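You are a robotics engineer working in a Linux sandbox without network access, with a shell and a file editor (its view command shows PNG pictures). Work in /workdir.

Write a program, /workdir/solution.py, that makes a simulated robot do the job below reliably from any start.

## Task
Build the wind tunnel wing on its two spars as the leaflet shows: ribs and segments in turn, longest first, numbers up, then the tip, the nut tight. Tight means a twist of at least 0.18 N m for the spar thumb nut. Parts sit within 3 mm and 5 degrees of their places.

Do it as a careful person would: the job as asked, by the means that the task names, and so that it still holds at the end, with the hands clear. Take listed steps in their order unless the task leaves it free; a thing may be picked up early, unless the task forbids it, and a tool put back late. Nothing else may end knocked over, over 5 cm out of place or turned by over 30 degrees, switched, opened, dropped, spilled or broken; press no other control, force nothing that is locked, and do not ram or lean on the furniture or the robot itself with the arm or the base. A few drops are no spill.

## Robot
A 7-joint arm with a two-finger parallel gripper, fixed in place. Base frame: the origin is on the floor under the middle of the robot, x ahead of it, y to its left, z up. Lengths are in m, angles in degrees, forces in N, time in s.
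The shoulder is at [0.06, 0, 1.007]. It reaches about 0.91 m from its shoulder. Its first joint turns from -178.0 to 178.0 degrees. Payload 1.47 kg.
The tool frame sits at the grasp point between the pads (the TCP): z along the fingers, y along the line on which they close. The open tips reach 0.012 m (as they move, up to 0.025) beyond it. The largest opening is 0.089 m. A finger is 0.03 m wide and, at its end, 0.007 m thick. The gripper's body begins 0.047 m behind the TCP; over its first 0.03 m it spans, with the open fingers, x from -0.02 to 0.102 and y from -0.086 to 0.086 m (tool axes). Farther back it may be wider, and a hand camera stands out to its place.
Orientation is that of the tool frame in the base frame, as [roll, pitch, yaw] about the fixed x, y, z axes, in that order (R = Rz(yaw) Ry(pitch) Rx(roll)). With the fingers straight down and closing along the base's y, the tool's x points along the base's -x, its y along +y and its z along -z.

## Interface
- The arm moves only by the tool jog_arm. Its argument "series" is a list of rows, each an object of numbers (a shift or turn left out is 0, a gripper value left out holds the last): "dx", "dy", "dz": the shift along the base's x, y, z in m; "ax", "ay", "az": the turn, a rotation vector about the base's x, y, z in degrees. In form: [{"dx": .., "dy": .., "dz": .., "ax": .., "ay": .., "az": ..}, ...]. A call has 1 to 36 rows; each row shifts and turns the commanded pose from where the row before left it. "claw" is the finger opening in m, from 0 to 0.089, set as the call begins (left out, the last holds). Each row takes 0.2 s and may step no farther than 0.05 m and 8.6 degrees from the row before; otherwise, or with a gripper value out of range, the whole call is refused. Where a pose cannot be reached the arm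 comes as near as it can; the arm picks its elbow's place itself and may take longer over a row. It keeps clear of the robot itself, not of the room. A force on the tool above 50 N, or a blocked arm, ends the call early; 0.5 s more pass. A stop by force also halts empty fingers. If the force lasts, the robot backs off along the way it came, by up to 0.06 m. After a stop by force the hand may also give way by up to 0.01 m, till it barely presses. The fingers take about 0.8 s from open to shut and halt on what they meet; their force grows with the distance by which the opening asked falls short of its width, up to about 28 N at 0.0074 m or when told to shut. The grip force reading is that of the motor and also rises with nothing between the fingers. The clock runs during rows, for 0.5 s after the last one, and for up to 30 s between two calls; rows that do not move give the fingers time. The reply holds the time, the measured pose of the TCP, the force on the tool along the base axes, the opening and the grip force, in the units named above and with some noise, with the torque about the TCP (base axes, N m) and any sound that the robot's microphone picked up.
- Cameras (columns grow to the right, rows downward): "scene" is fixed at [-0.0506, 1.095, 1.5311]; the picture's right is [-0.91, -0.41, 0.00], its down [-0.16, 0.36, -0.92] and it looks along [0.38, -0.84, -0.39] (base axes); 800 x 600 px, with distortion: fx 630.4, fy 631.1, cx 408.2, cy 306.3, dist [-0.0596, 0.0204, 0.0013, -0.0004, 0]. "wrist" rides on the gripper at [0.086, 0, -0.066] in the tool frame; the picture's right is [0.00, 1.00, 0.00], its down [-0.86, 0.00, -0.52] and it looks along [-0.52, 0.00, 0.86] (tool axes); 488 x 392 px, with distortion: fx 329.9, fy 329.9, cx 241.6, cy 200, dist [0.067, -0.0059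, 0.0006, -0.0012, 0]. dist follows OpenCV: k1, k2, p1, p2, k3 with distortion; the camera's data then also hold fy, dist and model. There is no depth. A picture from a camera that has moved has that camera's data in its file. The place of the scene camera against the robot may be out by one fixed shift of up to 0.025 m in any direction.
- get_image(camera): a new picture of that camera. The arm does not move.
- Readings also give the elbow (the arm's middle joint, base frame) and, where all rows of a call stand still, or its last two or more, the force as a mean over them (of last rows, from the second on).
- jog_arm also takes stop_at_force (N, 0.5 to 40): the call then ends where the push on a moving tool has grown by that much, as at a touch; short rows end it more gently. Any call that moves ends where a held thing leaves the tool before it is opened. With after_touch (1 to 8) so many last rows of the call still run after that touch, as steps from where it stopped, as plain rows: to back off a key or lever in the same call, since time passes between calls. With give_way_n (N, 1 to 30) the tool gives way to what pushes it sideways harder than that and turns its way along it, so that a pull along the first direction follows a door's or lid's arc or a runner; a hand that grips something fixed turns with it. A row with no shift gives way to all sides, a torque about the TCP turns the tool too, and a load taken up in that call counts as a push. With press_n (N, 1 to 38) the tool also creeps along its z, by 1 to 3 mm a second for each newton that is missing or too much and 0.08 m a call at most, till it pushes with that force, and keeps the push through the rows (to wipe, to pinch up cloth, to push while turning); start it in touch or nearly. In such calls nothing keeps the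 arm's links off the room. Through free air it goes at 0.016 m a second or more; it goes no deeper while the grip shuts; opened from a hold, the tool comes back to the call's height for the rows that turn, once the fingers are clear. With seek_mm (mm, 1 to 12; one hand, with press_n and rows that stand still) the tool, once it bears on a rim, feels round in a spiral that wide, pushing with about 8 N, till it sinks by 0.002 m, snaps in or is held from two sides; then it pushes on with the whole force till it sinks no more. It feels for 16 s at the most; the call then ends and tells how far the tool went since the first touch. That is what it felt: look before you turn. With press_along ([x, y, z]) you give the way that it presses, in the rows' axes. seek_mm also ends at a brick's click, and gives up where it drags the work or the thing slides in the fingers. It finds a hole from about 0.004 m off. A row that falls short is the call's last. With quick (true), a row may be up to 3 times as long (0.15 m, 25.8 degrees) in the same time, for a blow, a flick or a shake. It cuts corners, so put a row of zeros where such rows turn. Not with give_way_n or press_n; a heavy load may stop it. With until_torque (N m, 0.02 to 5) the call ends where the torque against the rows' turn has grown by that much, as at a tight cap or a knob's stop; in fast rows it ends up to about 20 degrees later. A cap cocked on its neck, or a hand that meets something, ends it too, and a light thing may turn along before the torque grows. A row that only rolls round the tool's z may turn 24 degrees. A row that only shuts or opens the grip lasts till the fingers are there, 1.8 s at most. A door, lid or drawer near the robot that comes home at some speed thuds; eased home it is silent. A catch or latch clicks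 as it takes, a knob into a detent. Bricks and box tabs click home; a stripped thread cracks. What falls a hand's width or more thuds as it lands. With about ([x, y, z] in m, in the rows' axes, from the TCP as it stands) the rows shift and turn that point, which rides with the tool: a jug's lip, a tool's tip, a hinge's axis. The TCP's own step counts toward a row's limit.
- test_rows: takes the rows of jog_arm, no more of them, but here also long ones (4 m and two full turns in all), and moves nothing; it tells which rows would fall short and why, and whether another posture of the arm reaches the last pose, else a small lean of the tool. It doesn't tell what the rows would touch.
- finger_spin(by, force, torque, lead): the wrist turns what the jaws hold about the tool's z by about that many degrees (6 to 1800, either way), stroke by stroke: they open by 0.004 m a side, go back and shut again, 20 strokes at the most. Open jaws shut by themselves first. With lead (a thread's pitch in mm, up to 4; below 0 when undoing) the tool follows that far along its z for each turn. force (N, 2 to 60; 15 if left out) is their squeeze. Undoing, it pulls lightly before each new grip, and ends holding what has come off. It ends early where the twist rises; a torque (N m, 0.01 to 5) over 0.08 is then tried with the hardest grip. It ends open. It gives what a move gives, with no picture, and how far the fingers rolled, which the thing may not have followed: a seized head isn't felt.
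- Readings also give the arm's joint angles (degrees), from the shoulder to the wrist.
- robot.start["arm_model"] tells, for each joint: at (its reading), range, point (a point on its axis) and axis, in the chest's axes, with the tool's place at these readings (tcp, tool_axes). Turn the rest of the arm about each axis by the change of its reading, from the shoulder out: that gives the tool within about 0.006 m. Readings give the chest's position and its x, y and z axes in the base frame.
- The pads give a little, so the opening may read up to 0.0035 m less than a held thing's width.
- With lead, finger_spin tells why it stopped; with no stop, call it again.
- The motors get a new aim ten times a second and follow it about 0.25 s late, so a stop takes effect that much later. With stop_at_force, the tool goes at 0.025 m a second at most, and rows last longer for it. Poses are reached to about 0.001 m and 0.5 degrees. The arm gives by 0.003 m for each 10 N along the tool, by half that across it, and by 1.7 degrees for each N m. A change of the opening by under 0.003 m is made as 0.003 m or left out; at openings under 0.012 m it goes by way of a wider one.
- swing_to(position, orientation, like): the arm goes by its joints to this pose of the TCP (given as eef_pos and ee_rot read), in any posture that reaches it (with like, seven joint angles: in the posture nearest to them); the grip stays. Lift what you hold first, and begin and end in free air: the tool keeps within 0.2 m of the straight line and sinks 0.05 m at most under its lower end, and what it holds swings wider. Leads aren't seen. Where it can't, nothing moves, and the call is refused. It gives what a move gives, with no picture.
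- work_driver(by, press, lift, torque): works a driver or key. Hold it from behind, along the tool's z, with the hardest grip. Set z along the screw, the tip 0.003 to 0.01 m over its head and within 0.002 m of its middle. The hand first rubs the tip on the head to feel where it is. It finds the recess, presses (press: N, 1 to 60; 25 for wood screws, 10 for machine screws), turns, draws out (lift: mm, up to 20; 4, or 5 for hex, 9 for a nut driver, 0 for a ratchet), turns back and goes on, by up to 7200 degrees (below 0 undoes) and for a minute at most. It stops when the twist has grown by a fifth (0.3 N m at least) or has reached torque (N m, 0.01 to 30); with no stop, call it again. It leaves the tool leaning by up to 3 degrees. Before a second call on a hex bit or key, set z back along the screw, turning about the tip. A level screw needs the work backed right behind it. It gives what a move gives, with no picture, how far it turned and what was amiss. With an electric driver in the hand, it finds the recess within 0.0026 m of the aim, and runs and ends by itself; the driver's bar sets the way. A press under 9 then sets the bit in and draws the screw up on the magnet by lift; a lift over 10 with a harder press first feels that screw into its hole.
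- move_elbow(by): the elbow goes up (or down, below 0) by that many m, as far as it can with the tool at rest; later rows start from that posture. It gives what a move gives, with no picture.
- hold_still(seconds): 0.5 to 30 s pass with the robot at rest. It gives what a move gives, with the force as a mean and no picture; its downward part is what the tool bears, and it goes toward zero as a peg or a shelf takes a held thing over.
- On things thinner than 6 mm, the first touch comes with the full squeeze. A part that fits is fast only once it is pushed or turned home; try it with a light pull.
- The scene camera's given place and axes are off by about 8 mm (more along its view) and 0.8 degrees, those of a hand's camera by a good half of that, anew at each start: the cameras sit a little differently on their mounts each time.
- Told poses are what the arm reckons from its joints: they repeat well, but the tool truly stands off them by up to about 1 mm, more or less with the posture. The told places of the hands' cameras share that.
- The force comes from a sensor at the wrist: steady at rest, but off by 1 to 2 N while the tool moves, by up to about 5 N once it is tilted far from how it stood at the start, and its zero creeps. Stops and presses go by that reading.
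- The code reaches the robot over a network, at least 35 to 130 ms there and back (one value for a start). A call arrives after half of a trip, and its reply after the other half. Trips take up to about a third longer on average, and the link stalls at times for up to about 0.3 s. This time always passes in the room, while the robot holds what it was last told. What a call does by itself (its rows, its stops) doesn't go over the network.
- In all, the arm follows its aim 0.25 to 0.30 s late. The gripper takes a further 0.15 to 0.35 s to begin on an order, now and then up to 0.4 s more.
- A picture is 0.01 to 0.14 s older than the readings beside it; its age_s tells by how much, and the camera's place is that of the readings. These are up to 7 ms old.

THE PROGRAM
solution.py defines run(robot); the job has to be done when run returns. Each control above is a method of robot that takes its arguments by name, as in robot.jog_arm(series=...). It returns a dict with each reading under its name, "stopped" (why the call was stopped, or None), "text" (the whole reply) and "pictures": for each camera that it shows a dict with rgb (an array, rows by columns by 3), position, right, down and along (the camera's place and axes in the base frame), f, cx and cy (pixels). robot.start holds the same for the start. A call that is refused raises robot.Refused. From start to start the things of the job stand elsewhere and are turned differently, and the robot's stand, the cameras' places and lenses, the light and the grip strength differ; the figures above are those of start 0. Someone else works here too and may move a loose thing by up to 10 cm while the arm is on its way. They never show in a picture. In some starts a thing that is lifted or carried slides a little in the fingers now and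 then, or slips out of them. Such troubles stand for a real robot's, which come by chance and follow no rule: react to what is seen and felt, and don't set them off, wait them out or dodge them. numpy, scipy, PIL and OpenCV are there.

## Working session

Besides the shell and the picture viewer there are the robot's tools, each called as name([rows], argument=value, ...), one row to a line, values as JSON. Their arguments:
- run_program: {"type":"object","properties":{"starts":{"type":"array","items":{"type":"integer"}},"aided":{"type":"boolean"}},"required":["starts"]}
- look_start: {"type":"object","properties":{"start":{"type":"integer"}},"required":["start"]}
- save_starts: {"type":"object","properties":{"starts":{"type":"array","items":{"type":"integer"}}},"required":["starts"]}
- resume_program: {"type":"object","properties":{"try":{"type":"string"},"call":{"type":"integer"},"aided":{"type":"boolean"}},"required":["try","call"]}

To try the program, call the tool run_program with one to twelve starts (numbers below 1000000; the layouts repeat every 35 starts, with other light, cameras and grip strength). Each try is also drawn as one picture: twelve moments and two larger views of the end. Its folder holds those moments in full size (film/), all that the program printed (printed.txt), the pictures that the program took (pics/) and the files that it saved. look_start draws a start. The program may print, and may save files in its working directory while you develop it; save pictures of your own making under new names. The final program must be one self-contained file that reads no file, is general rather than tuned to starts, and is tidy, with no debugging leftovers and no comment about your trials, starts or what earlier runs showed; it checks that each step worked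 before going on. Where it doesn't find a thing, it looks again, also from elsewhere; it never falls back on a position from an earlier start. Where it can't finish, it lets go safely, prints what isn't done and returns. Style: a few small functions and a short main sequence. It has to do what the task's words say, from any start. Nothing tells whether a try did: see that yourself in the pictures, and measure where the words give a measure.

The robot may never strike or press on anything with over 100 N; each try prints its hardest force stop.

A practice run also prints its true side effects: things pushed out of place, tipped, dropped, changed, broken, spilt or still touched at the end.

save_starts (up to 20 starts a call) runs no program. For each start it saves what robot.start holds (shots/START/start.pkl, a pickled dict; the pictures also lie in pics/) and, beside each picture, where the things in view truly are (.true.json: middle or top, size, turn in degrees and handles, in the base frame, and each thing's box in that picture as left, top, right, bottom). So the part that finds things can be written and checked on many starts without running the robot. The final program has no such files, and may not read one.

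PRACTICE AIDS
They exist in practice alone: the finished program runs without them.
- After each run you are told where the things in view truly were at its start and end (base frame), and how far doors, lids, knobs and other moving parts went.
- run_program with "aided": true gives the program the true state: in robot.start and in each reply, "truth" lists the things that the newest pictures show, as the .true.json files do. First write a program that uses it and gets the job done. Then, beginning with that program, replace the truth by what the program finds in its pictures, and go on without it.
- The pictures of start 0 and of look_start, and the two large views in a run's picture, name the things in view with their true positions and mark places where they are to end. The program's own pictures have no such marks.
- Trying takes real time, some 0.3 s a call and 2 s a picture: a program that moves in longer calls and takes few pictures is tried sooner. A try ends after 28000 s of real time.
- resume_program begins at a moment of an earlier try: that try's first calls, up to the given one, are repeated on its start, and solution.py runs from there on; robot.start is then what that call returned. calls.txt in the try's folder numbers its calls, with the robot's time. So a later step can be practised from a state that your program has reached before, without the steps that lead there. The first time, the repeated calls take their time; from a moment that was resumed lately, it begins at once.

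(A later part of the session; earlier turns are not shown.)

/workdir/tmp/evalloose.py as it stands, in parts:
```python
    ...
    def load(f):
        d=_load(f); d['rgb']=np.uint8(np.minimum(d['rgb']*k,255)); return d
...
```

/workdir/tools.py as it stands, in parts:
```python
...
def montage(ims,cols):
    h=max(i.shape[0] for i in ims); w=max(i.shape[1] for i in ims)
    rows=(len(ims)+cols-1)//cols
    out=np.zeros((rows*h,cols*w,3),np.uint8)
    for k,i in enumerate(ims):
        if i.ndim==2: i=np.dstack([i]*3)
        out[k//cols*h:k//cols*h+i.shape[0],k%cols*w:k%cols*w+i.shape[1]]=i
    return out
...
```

```bash
cd /workdir; grep -v "\[\]$" tmp/ev_all.txt | cut -c1-150; wc -l < tmp/ev_all.txt; grep -v "\[\]$" tmp/ev_bright.txt | cut -c1-150; wc -l < tmp/ev_bright.txt; cat > tmp/ends.py <<'EOF'
import sys,glob,cv2,json,numpy as np
sys.path.insert(0,'/workdir'); from tools import montage
def files(run): return sorted(glob.glob(f'{run}/pics/*wrist*.png'),key=lambda f:int(f.split('/')[-1].split('_')[0]))
def tile(f,label):
    im=cv2.resize(cv2.imread(f),None,fx=0.6,fy=0.6,interpolation=cv2.INTER_AREA); cv2.putText(im,label,(5,20),0,0.6,(0,255,255),2); return im
ims=[tile(files(r)[-1],r[-3:]) for r in sorted(glob.glob(f'/workdir/runs/{sys.argv[1]}_start*'))]
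if len(sys.argv)>2:
    F=[f for f in files(f'/workdir/runs/{sys.argv[2]}') if json.load(open(f[:-4]+'.json'))['position'][2]<1.125]
    ims+=[tile(f,'335: '+f.split('/')[-1].split('_')[0]) for f in F[-18:-12]]
cv2.imwrite('/workdir/tmp/o.png',montage(ims,6))
EOF
python tmp/ends.py 058 058_start335
```

```text
281 0.0 52 [0.93, 0.93, 0.78] [-4.5 -1.7  5.8] [ 0.6507 -0.1363] ['nut d2 a0 t5']
283 0.0 443 [0.94, 0.94, 0.8] [-4.5  2.7 -1.4] [ 0.6512 -0.0345] ['nut d1 a0 t5']
284 0.0 66 [0.94, 0.94, 0.81] [-1.7  1.   5.7] [ 0.6005 -0.1343] ['tip d1 a-0 t5']
285 0.0 74 [0.92, 0.92, 0.83] [-0.2  0.2  3.3] [0.7013 0.0649] ['tip d1 a-0 t3']
290 0.0 87 [0.9, 0.9, 0.78] [-2.  -4.1 -1.9] [ 0.7507 -0.0358] ['nut d2 a0 t6']
293 0.0 84 [0.82, 0.92, 0.8] [ 0.8  1.3 -8. ] [0.7512 0.0144] ['tip d1 a0 t1']
320 0.0 58 [0.93, 0.93, 0.87] [-1.2  6.7  1.6] [0.7009 0.0647] ['tip d1 a-0 t1']
325 0.0 44 [0.94, 0.94, 0.81] [-1.7 -1.2 -0.9] [ 0.7523 -0.0368] ['segment 133 d5 a0 t0']
47
284 0.78 52 [0.93, 0.86, 0.81] [-2.5  1.9  6.1] [ 0.6005 -0.1343] ['segment 151 MISSING', 'rib 142 d476 a-172 t0', 'segment 142 MISSING', 'rib 133 d48
294 0.86 47 [0.85, 0.91, 0.76] [-1.9 -0.5 -2.1] [0.7505 0.0149] ['nut d18 a0 t5']
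11
```

View /workdir/tmp/o.png

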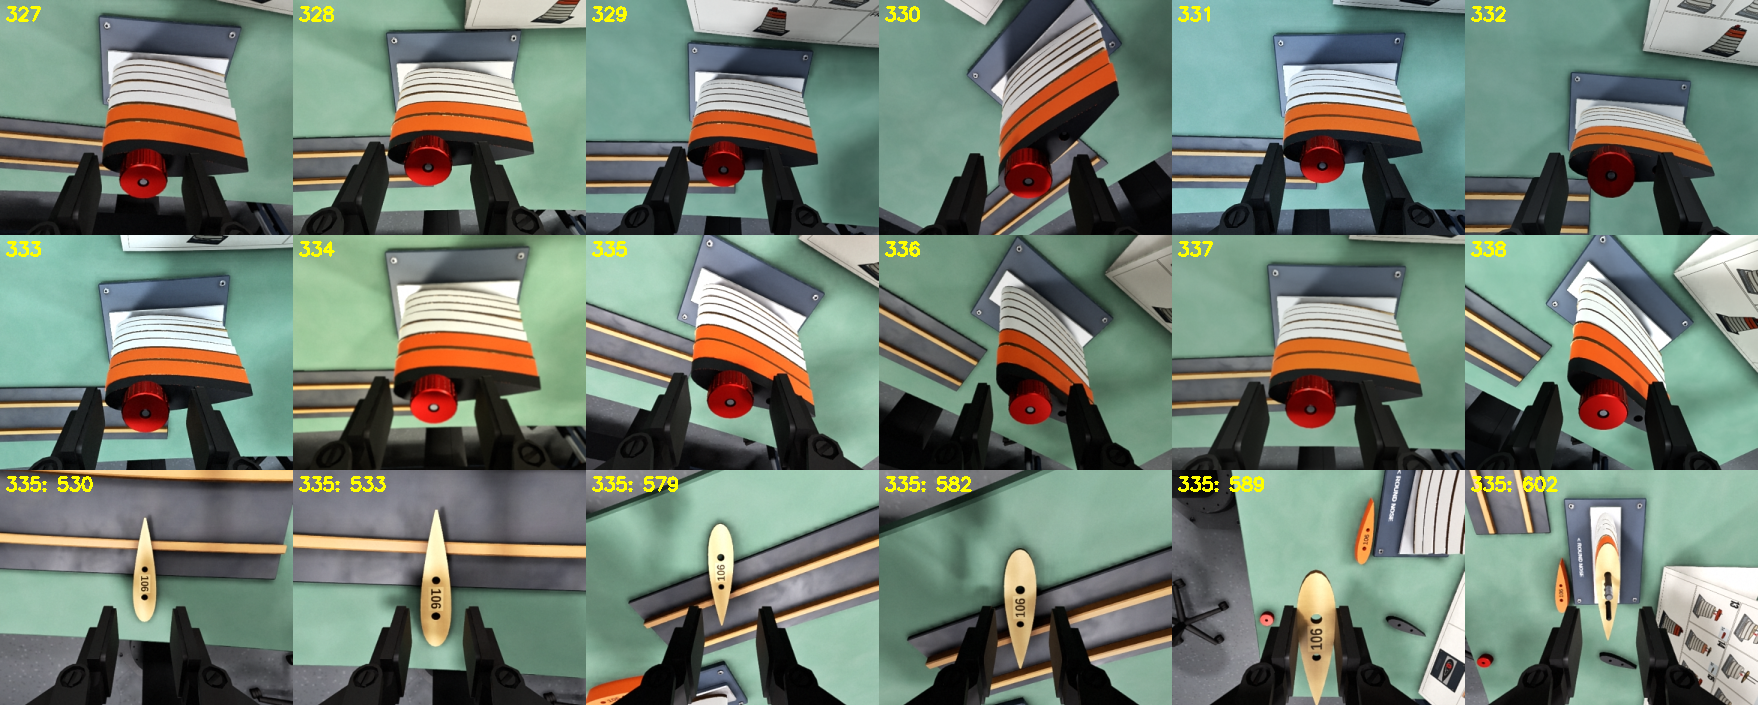

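```bash
cd /workdir && cmp solution.py tmp/final_v9.py && echo same && wc -l solution.py && cat tmp/evalprep.py && cat src/c_vision.py
```

```text
same
1170 solution.py
import os; os.environ['OMP_NUM_THREADS']=os.environ['OPENBLAS_NUM_THREADS']='1'
exec(open('/workdir/tmp/colours.py').read().split("if __name__")[0])
import multiprocessing as mp,time,io,contextlib
cv2.setNumThreads(1)
_load=load
def one(a):
    global load,calibrate
    (r,s,F),target=a
    med=np.median([np.median((v:=View(_load(f))).image[v.masks['green']][:,1]) for f in F[:10]])
    k=target/med if target else 1
    def load(f):
        d=_load(f); d['rgb']=np.uint8(np.minimum(d['rgb']*k,255)); return d
    shares=[]; cal=calibrate
    def calibrate(*a):
        o=cal(*a); shares.append(round(float(o[2]),2)); return o
    job=job_of(F if s!=320 else F[:10]+F[20:]); t=time.time(); out=[]
    try: job.get_bearings(0); job.measure_spars()
    except Failed as e: out.append('FAILED '+str(e))
    calibrate=cal
    tr=truth(s%35); P=job.places
    for n,p in NAMES.items():
        if p not in P: out.append(p.name+' MISSING'); continue
        if n not in tr: continue
        d=norm(apply(P[p],middle(p))-tr[n]['centre'])*1000; a=0 if p is NUT else (heading(P[p][:,0])-tr[n]['yaw']+180)%360-180
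        tilt=np.degrees(np.arccos(min(1,P[p][2,2])))
        if d>5 or abs(a)>4 or tilt>1: out.append(f'{p.name} d{d:.0f} a{a:.0f} t{tilt:.0f}')
    return s,target,round(time.time()-t),shares,(job.mount[:3,3]*1000).round(1),None if job.spars is None else job.spars[:2,3].round(4),out
if __name__=='__main__':
    targets=[float(x) for x in sys.argv[1].split(',')]
    R=[r for r in runs() if (str(r[1]) in sys.argv[2:] if len(sys.argv)>2 else r[1]>=280)]
    with mp.Pool(2) as pool:
        for r in pool.imap(one,[(r,t) for r in R for t in targets]): print(*r,flush=True)

# ---------------------------------------------------------------- shapes

def airfoil(chord):
    u = (1 - np.cos(np.linspace(0, np.pi, 19))) / 2
    naca = 0.2969 * np.sqrt(u) - 0.126 * u - 0.3516 * u ** 2 + 0.2843 * u ** 3 - 0.1036 * u ** 4
    half = 1.095 * chord * naca + 0.0006 * u
    return np.c_[(np.r_[u, u[::-1]] - 0.28) * chord, np.r_[-half, half[::-1]]]


def circle(radius, x=0.0):
    angle = np.linspace(0, 2 * np.pi, 17)
    return np.c_[x + radius * np.cos(angle), radius * np.sin(angle)]


def rectangle(x0, x1, half_width):
    return np.array([[x0, -half_width], [x1, -half_width], [x1, half_width], [x0, half_width], [x0, -half_width]])


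def width(part):
    return part.chord if part is NUT else 0.22 * part.chord


def middle(part):
    return np.array([0 if part is NUT else 0.22 * part.chord, 0, part.height / 2])


def outline(part, top=False):
    chord = part.top_chord if top else part.chord
    return circle(chord / 2) if part is NUT else airfoil(chord)


def edges_of(line, z, fractions=(0.17, 0.5, 0.83)):
    """Rows of point and direction along a level line that has the material on its left."""
    a, b = np.c_[line[:-1], np.full(len(line) - 1, z)], np.c_[line[1:], np.full(len(line) - 1, z)]
    return np.concatenate([np.c_[a + (b - a) * f, unit(b - a)] for f in fractions])


@lru_cache(None)
def edge_model(part):
    """The edges of the top face, of the foot and of the holes."""
    holes = [circle(0.0032)] if part is NUT else [circle(0.0035), circle(0.003, SPAR_GAP)]
    return (edges_of(outline(part, top=True), part.height), edges_of(outline(part), 0),
            np.concatenate([edges_of(hole[::-1], part.height, [0]) for hole in holes]))


def body(part, T):
    return apply(T, np.concatenate(edge_model(part)[:2])[:, :3])


def silhouette(part, T, view, inner=False):
    """The edges between a face that the camera sees and one that it does not; with inner, all that it sees."""
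    top, foot, _ = edge_model(part)
    eye = apply(inv(T), view.camera[:3, 3])
    if part.colour == 'wood':    # a rib's dark walls hide its lower edge
        return top if eye[2] > 0 else foot
    up, shows = (top - foot)[:, :3], np.logical_or if inner else np.logical_xor
    wall = np.sum(unit(np.cross(foot[:, 3:], up)) * unit(eye - foot[:, :3]), 1) > 0.02
    ends = [i for i in range(len(wall) // 3) if wall[i] != wall[i - 1] and abs(unit(eye)[2]) < 0.6]
    sides = [[np.r_[foot[i, :3] + s * up[i], unit(up[i])] for s in np.linspace(0.1, 0.9, 6)] for i in ends]
    return np.concatenate([top[shows(wall, eye[2] > part.height)], foot[shows(wall, eye[2] < 0)], *sides])


def hole_edges(part, T, view):
    """The rims of the holes on the face that is turned to the camera, if any is."""
    facing = unit(apply(inv(T), view.camera[:3, 3]))[2]
    return (edge_model(part)[2] - [0, 0, part.height * (facing < 0), 0, 0, 0])[:None if abs(facing) > 0.4 else 0]


def ways_to_lie(part, T, rolls):
    """Poses on the table or the rails under the part at T, either way round and rolled by these angles."""
    level = min((TABLE, RAILS), key=lambda z: abs(z - body(part, T)[:, 2].min()))
    for roll in rolls:
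        centre = *apply(T, middle(part))[:2], level + (width(part) if roll % 180 else part.height) / 2
        for yaw in (0, 180) if part is not NUT else range(0, 180, 30 if roll else 180):
            yield pose(centre, heading(T[:, 0]) + yaw, roll=roll) @ pose(-middle(part))


def spar_edges(T, view):
    """Both flanks of both spars, as far as the view shows them; T stands at the front spar's shoulder."""
    eye = apply(inv(T), view.camera[:3, 3])
    edges = []
    for (x, radius), side in product([(0, 0.003), (SPAR_GAP, 0.0025)], (1, -1)):
        flank = [x, 0, 0] + side * radius * unit(np.cross(eye - [x, 0, 0], [0, 0, 1]))
        edges += [np.r_[flank - [0, 0, depth], 0, 0, side] for depth in np.linspace(0.008, 0.17, 50)]
    edges = np.array(edges)
    return edges[view.unhidden(view.project(T, edges[:, :3]))]


# ---------------------------------------------------------------- pictures

class View:
    """A picture of the wrist camera; mount is how the camera truly sits against its told place."""

    def __init__(self, picture, mount=np.eye(4)):
        self.image = picture['rgb'].astype(np.float32) / 255
        self.camera = camera_pose(picture) @ mount
        self.focal = np.array([picture['f'], picture['fy']])
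        self.centre = np.array([picture['cx'], picture['cy']])
        self.distortion = picture['dist'][:4]

    def project(self, T, points):
        local = apply(inv(self.camera) @ T, points)
        x, y = np.clip(local[:, :2] / np.maximum(local[:, 2:], 1e-3), -2, 2).T
        k1, k2, p1, p2 = self.distortion
        r = x * x + y * y
        gain = 1 + k1 * r + k2 * r * r
        return np.c_[x * gain + 2 * p1 * x * y + p2 * (r + 2 * x * x),
                     y * gain + p1 * (r + 2 * y * y) + 2 * p2 * x * y] * self.focal + self.centre

    def inside(self, pixels):
        return np.all((pixels > 4) & (pixels < np.array(self.image.shape[1::-1]) - 5), 1)

    def unhidden(self, pixels):
        """Inside the picture and not behind the open fingers."""
        right, down = ((pixels - self.centre) / self.focal).T
        return self.inside(pixels) & ((down < 0.17) | (abs(right) < 0.33))

    @cached_property
    def masks(self):
        """Where the picture shows each colour, once it is white-balanced on the table top."""
        image = cv2.GaussianBlur(self.image, (0, 0), 0.8)
        hue, saturation, _ = cv2.split(cv2.cvtColor(image, cv2.COLOR_RGB2HSV))
        green = (hue > 85) & (hue < 190) & (saturation > 0.12)
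        gain = TABLE_COLOUR / np.median(image[green], 0) if green.sum() > 2000 else np.ones(3)
        image = np.float32(np.minimum(image * gain / gain.min(), 1))
        hue, saturation, value = cv2.split(cv2.cvtColor(image, cv2.COLOR_RGB2HSV))
        table = np.percentile(value[green], 70) if green.sum() > 2000 else 0.6
        washed = (saturation < 0.13) & (value > 0.97) & (table > 0.8)    # overexposed: wood and white look alike
        wood = (hue > 28) & (hue < 70) & (saturation > 0.1) & (saturation < 0.58) & (value > 0.85 * table)
        return {'green': green, 'light': ~green & (value > 0.85 * table), 'washed': washed, 'wood': wood | washed,
                'orange': (hue > 11) & (hue < 50) & (saturation > 0.48),
                'red': ((hue < 11) | (hue > 335)) & (saturation > 0.15) & (value > 0.2),
                'white': (saturation < 0.13) & (value > 1.02 * table) | washed,
                'black': (value < 0.4 * table) | (~green & (saturation < 0.3) & (value < 0.75 * table))}

    def find_edges(self, pixels, normals, span):
        """Offset and strength of the best edge within span pixels along each normal."""
        if not len(pixels):
            return np.zeros((2, 0))
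        steps = np.arange(-span - 2, span + 2.01, 0.25)
        grid = (pixels[:, None] + steps[:, None] * normals[:, None]).astype(np.float32)
        profile = cv2.remap(self.image, grid[..., 0], grid[..., 1], cv2.INTER_CUBIC)
        slope = 4 * norm(gaussian_filter1d(profile, 2.4, axis=1, order=1), axis=2)
        peaks = (slope[:, 8:-8] >= slope[:, 7:-9]) & (slope[:, 8:-8] >= slope[:, 9:-7])
        score = peaks * (np.sqrt(slope) * np.exp(-0.5 * (steps / span) ** 2))[:, 8:-8]
        row, best = np.arange(len(pixels)), score.argmax(1) + 8
        a, b, c = slope[row, best - 1], slope[row, best], slope[row, best + 1]
        offset = steps[best] + 0.125 * np.clip((a - c) / (a - 2 * b + c - 1e-9), -1, 1)
        return offset, np.clip(b / 0.06, 0, 1) * peaks.any(1) * self.inside(pixels)


def fit(scene, spreads, spans):
    """Lay model edges on those in the pictures. Returns x and the share of the model that lies on an edge.

    scene(x) lists (view, pose, edges); x starts at 0, give or take spreads.
    One more unknown takes up the glow around bright things.
    """
    prior = np.diag(1 / np.square(np.r_[spreads, 0.3]))
    x = np.zeros(len(prior))

    def misses(x):
        return x[-1] + np.concatenate([np.sum((view.project(T, points) - targets) * normals, 1)
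                                       for (view, T, _), (points, targets, normals) in zip(scene(x[:-1]), found)])

    for span in spans:
        found, strength, inside = [], [], 0
        for view, T, edges in scene(x[:-1]):
            pixels = view.project(T, edges[:, :3])
            normals = unit(view.project(T, edges[:, :3] + 1e-4 * edges[:, 3:]) - pixels) @ [[0, -1], [1, 0]]
            offset, weight = view.find_edges(pixels, normals, span)
            found.append((edges[:, :3], pixels + offset[:, None] * normals, normals))
            strength, inside = np.r_[strength, weight], inside + view.inside(pixels).sum()
        miss = misses(x)
        J = np.transpose([(misses(x + 0.01 * e) - miss) / 0.01 for e in np.eye(len(x))])
        for _ in range(4):
            weight = strength / (1 + (miss / max(0.4, span / 4)) ** 2)
            x = x - np.linalg.solve(J.T @ (J * weight[:, None]) + prior, J.T @ (weight * miss) + prior @ x)
            miss = misses(x)
    return x[:-1], np.sum(strength * np.exp(-(miss / 0.7) ** 2)) / max(inside, len(miss) / 2, 1)


def fit_shape(T, sights, spreads, spans):
    x, share = fit(lambda x: [(view, T @ nudge(x), edges) for view, edges in sights], spreads, spans)
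    return T @ nudge(x), share


def best(fits):
    return max(fits, key=lambda found: found[1], default=(None, 0))


def fit_part(part, T, views, spreads=FLAT, reach=12):
    """The part's pose near T by its silhouette and holes, sought with and without the help of its inner edges."""
    def sights(T):
        return [(view, np.r_[silhouette(part, T, view), hole_edges(part, T, view)]) for view in views]

    spans = (reach, reach * 2 // 3, reach // 2, reach // 3)
    spreads = (*spreads[:5], 1e-3) if part is NUT else spreads
    rough = [fit_shape(T, edges, spreads, spans)[0]
             for edges in (sights(T), [(view, silhouette(part, T, view, inner=True)) for view in views])]
    return best(fit_shape(T, sights(T), spreads, (3, 2, 2)) for T in rough)


def fit_flat(part, T, views, reach=12):
    return best(fit_part(part, way, views, FLAT, reach) for way in ways_to_lie(part, T, [0]))


def fit_lying(part, T, views, reach=12):
    """The pose of a part that lies near T: flat, unless it fits clearly better askew, on its side or upside down."""
    def refit(way):
        return fit_part(part, fit_part(part, way, views, ASKEW, reach)[0], views, ASKEW, 6)

    flat = fit_flat(part, T, views, reach)
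    if flat[1] > 0.75:
        return flat
    rolls = {'wood': [0], 'red': [0, 90]}.get(part.colour, [0, 90, -90, 180])    # ribs and nut are alike on both faces
    askew, other = refit(T), best(map(refit, ways_to_lie(part, T, rolls)))
    found = other if other[1] > askew[1] + 0.06 else askew
    return found if found[1] > max(flat[1] + 0.1, 0.65) else flat


def fit_held(part, T, view):
    """The pose of a part in the hand, which may have slid or swung between the pads."""
    spreads, fits = (5, 1, 3, 2, 5, 2), []
    for dx, pitch in sorted(product((0, -8, 8), (0, 8, -8, 16, -16, 24, -24, 32)), key=norm):
        fits += [fit_part(part, T @ nudge([dx, 0, 0, 0, pitch, 0]), [view], spreads, reach) for reach in (9, 18)]
        if best(fits)[1] > 0.8:
            break
    return best(fits)


def colour_share(part, T, view, colour):
    """How much of the part's top face has this colour."""
    line = 0.7 * outline(part, top=True)
    pixels = view.project(T, np.c_[line, np.full(len(line), part.height)])
    return view.masks[colour][tuple(np.int32(pixels[view.inside(pixels)].T[::-1]))].mean()


def shows_number(part, T, view):
    """Whether there is dark print between the holes of the part's top face."""
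    pixels = view.project(T, list(product(np.linspace(0.008, 0.023, 30), np.linspace(-0.003, 0.003, 9), [part.height])))
    dark, light = np.percentile(cv2.remap(view.image.sum(2), np.float32([pixels]), None, cv2.INTER_LINEAR), [5, 80])
    return dark < 0.8 * light


def showing(part, T, views):
    """The views that show all of the part, the nearest first; failing that, those that show much of it."""
    shares = {view: view.unhidden(view.project(T, edge_model(part)[0][:, :3])).mean() for view in views}
    chosen = [view for view in views if shares[view] == 1] or [view for view in views if shares[view] > 0.4]
    return sorted(chosen, key=lambda view: norm((view.camera - T)[:3, 3]))


CELL = 0.003
GRID = np.stack(np.meshgrid(np.arange(0.2, 1.0, CELL), np.arange(-0.8, 0.7, CELL), [0.0]), -1)[:, :, 0]


def colour_map(views, colour, z):
    """For each cell of the grid at height z, the share of the views that show that colour there."""
    hits = seen = 0
    for view in views:
        pixels = view.project(pose((0, 0, z)), GRID.reshape(-1, 3)).astype(np.float32)
        visible = view.unhidden(pixels).reshape(GRID.shape[:2])
        mask = np.float32(view.masks[colour])
        hits += visible * cv2.remap(mask, pixels.reshape(*visible.shape, 2), None, cv2.INTER_LINEAR)
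        seen += visible
    return cv2.GaussianBlur(np.float32(hits / np.maximum(seen, 1)), (0, 0), 1.2)


def matches(colours, shape, z, yaws):
    """Poses and scores, the best first, where the shape is filled with the colour and its surroundings are not."""
    centre = (shape.min(0) + shape.max(0)) / 2
    radius = int(norm(shape - centre, axis=1).max() / CELL) + 6
    scores = []
    for yaw in yaws:
        filled = np.zeros((2 * radius + 1,) * 2, np.uint8)
        cv2.fillPoly(filled, [np.int32(16 * ((shape - centre) @ pose(yaw=yaw)[:2, :2].T / CELL + radius))], 1, shift=4)
        around = cv2.dilate(filled, np.ones((7, 7))) - filled
        scores.append(cv2.filter2D(colours, -1, filled / filled.sum() - around / around.sum()))
    score, turn = np.max(scores, 0), np.argmax(scores, 0)
    while score.max() > 0.2:
        cell = np.unravel_index(score.argmax(), score.shape)
        T = pose(GRID[cell] + [0, 0, z], yaws[turn[cell]])
        yield T @ pose((*-centre, 0)), score[cell]
        score[norm(apply(inv(T), GRID)[..., :2] / (0.6 * np.ptp(shape, axis=0) + 0.008), axis=2) < 1] = 0


def find_parts(parts, views, area=1, jointly=4, by_colour=True):
    """Where these parts lie, as far as the views show them. Each spot goes to the part that fits it best."""
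    def free(part, T):
        return part not in places and all(norm((apply(T, middle(part)) - apply(P, middle(other)))[:2]) > 0.018
                                          for other, P in places.items())

    def allot(fits, least):
        for part, T, share, _ in sorted(fits, key=lambda found: -found[2] - found[3] / 2):
            if share > least and free(part, T):
                places[part] = T
                print(part.name, round(share,2), [round(float(np.degrees(np.arccos(min(1,T[2,2])))))], end='; ') #DBG

    spots, places = [], {}
    for colour in {part.colour for part in parts}:
        kin, z = [part for part in parts if part.colour == colour], RAILS if colour == 'wood' else TABLE
        colours = colour_map(views, colour if by_colour or colour == 'black' else 'light', z + kin[0].height / 2) * area
        for part in kin:
            found = islice(matches(colours, outline(part), z, range(0, 360, 360 if part is NUT else 5)), len(kin) + 3)
            spots += [(part, T, score, seeing[:jointly]) for T, score in found if (seeing := showing(part, T, views))]
    allot([(part, *fit_flat(part, T, seeing, 9), score) for part, T, score, seeing in spots], 0.7)
    if jointly > 1:
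        allot([(part, *fit_lying(part, lifted_to(T, z), seeing, 9), score)
               for part, T, score, seeing in spots if free(part, T) for z in (TABLE, RAILS)], 0.5)
    return places


def rough_mount(pictures):
    """The camera's shift across its view at which the ribs coincide best in the two halves of a survey."""
    def agreement(mount):
        views, half = [View(picture, mount) for picture in pictures], len(pictures) // 2
        maps = [colour_map(arc, 'wood', RAILS + PARTS[0].height) for arc in (views[:half], views[half:])]
        return np.sum(np.prod([wood - cv2.GaussianBlur(wood, (0, 0), 5) for wood in maps], 0))

    return max((nudge([x, y, 0, 0, 0, 0]) for x, y in product(range(-12, 13, 6), repeat=2)), key=agreement)


def calibrate(things, spreads):
    """The camera's offset that makes all views agree, and the poses that follow. things: (pose, [(view, edges)])."""
    def places(x):
        return [T @ nudge([dx, dy, 0, 0, 0, turn]) for (T, _), (dx, dy, turn) in zip(things, x[6:].reshape(-1, 3))]

    def scene(x):
        back = inv(nudge(x[:6]))
        return [(view, view.camera @ back @ inv(view.camera) @ T, edges)
                for T, (_, sights) in zip(places(x), things) for view, edges in sights]

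    x, share = fit(scene, list(spreads) + [10] * 3 * len(things), (12, 8, 5, 3, 2, 2))
    print('mount',x[:6].round(2),share.round(2)) #DBG
    return nudge(x[:6]), places(x), share


def find_spars(views):
    """The spars stand on a white strip that lies across the robot's front, the round nose to the left."""
    strip = rectangle(-0.053, 0.118, 0.024)
    fits = []
    for T, _ in islice(matches(colour_map(views, 'white', SEAT), strip, SEAT, range(-120, -59, 2)), 4):
        edges = edges_of(strip, 0, np.linspace(0.1, 0.9, 12))
        seeing = [view for view in views if view.unhidden(view.project(T, edges[:, :3])).mean() > 0.8]
        if seeing:
            T, _ = fit_shape(T, [(view, edges) for view in seeing], FLAT, (8, 5, 3, 2))
            T = lifted_to(T, SHOULDER)
            fits.append(fit_shape(T, [(view, spar_edges(T, view)) for view in seeing], FLAT, (8, 5, 3, 2, 2)))
    T, share = best(fits)
    return T if share > 0.6 else None


def table_corners(views):
    """The lowest and the highest x and y of the green table top."""
    return np.percentile(GRID[colour_map(views, 'green', TABLE) > 0.7][:, :2], [0.5, 99.5], axis=0)


def find_leaflet(views):
    """Points on the face of the leaflet, which leans back from its foot, and the grid cells that it leaves free."""
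    found = matches(colour_map(views, 'white', TABLE), rectangle(0, 0.1, 0.21), TABLE, range(-20, 21, 2))
    foot, _ = next(found, (pose((2, 0, 0)), 0))
    face = [(0.25 * z - 0.01, y, z) for y, z in product(np.linspace(-0.24, 0.24, 33), np.linspace(0, 0.28, 20))]
    cells = apply(inv(foot), GRID)
    return apply(foot, face), (cells[..., 0] < 0.005) | (abs(cells[..., 1]) > 0.23)
```

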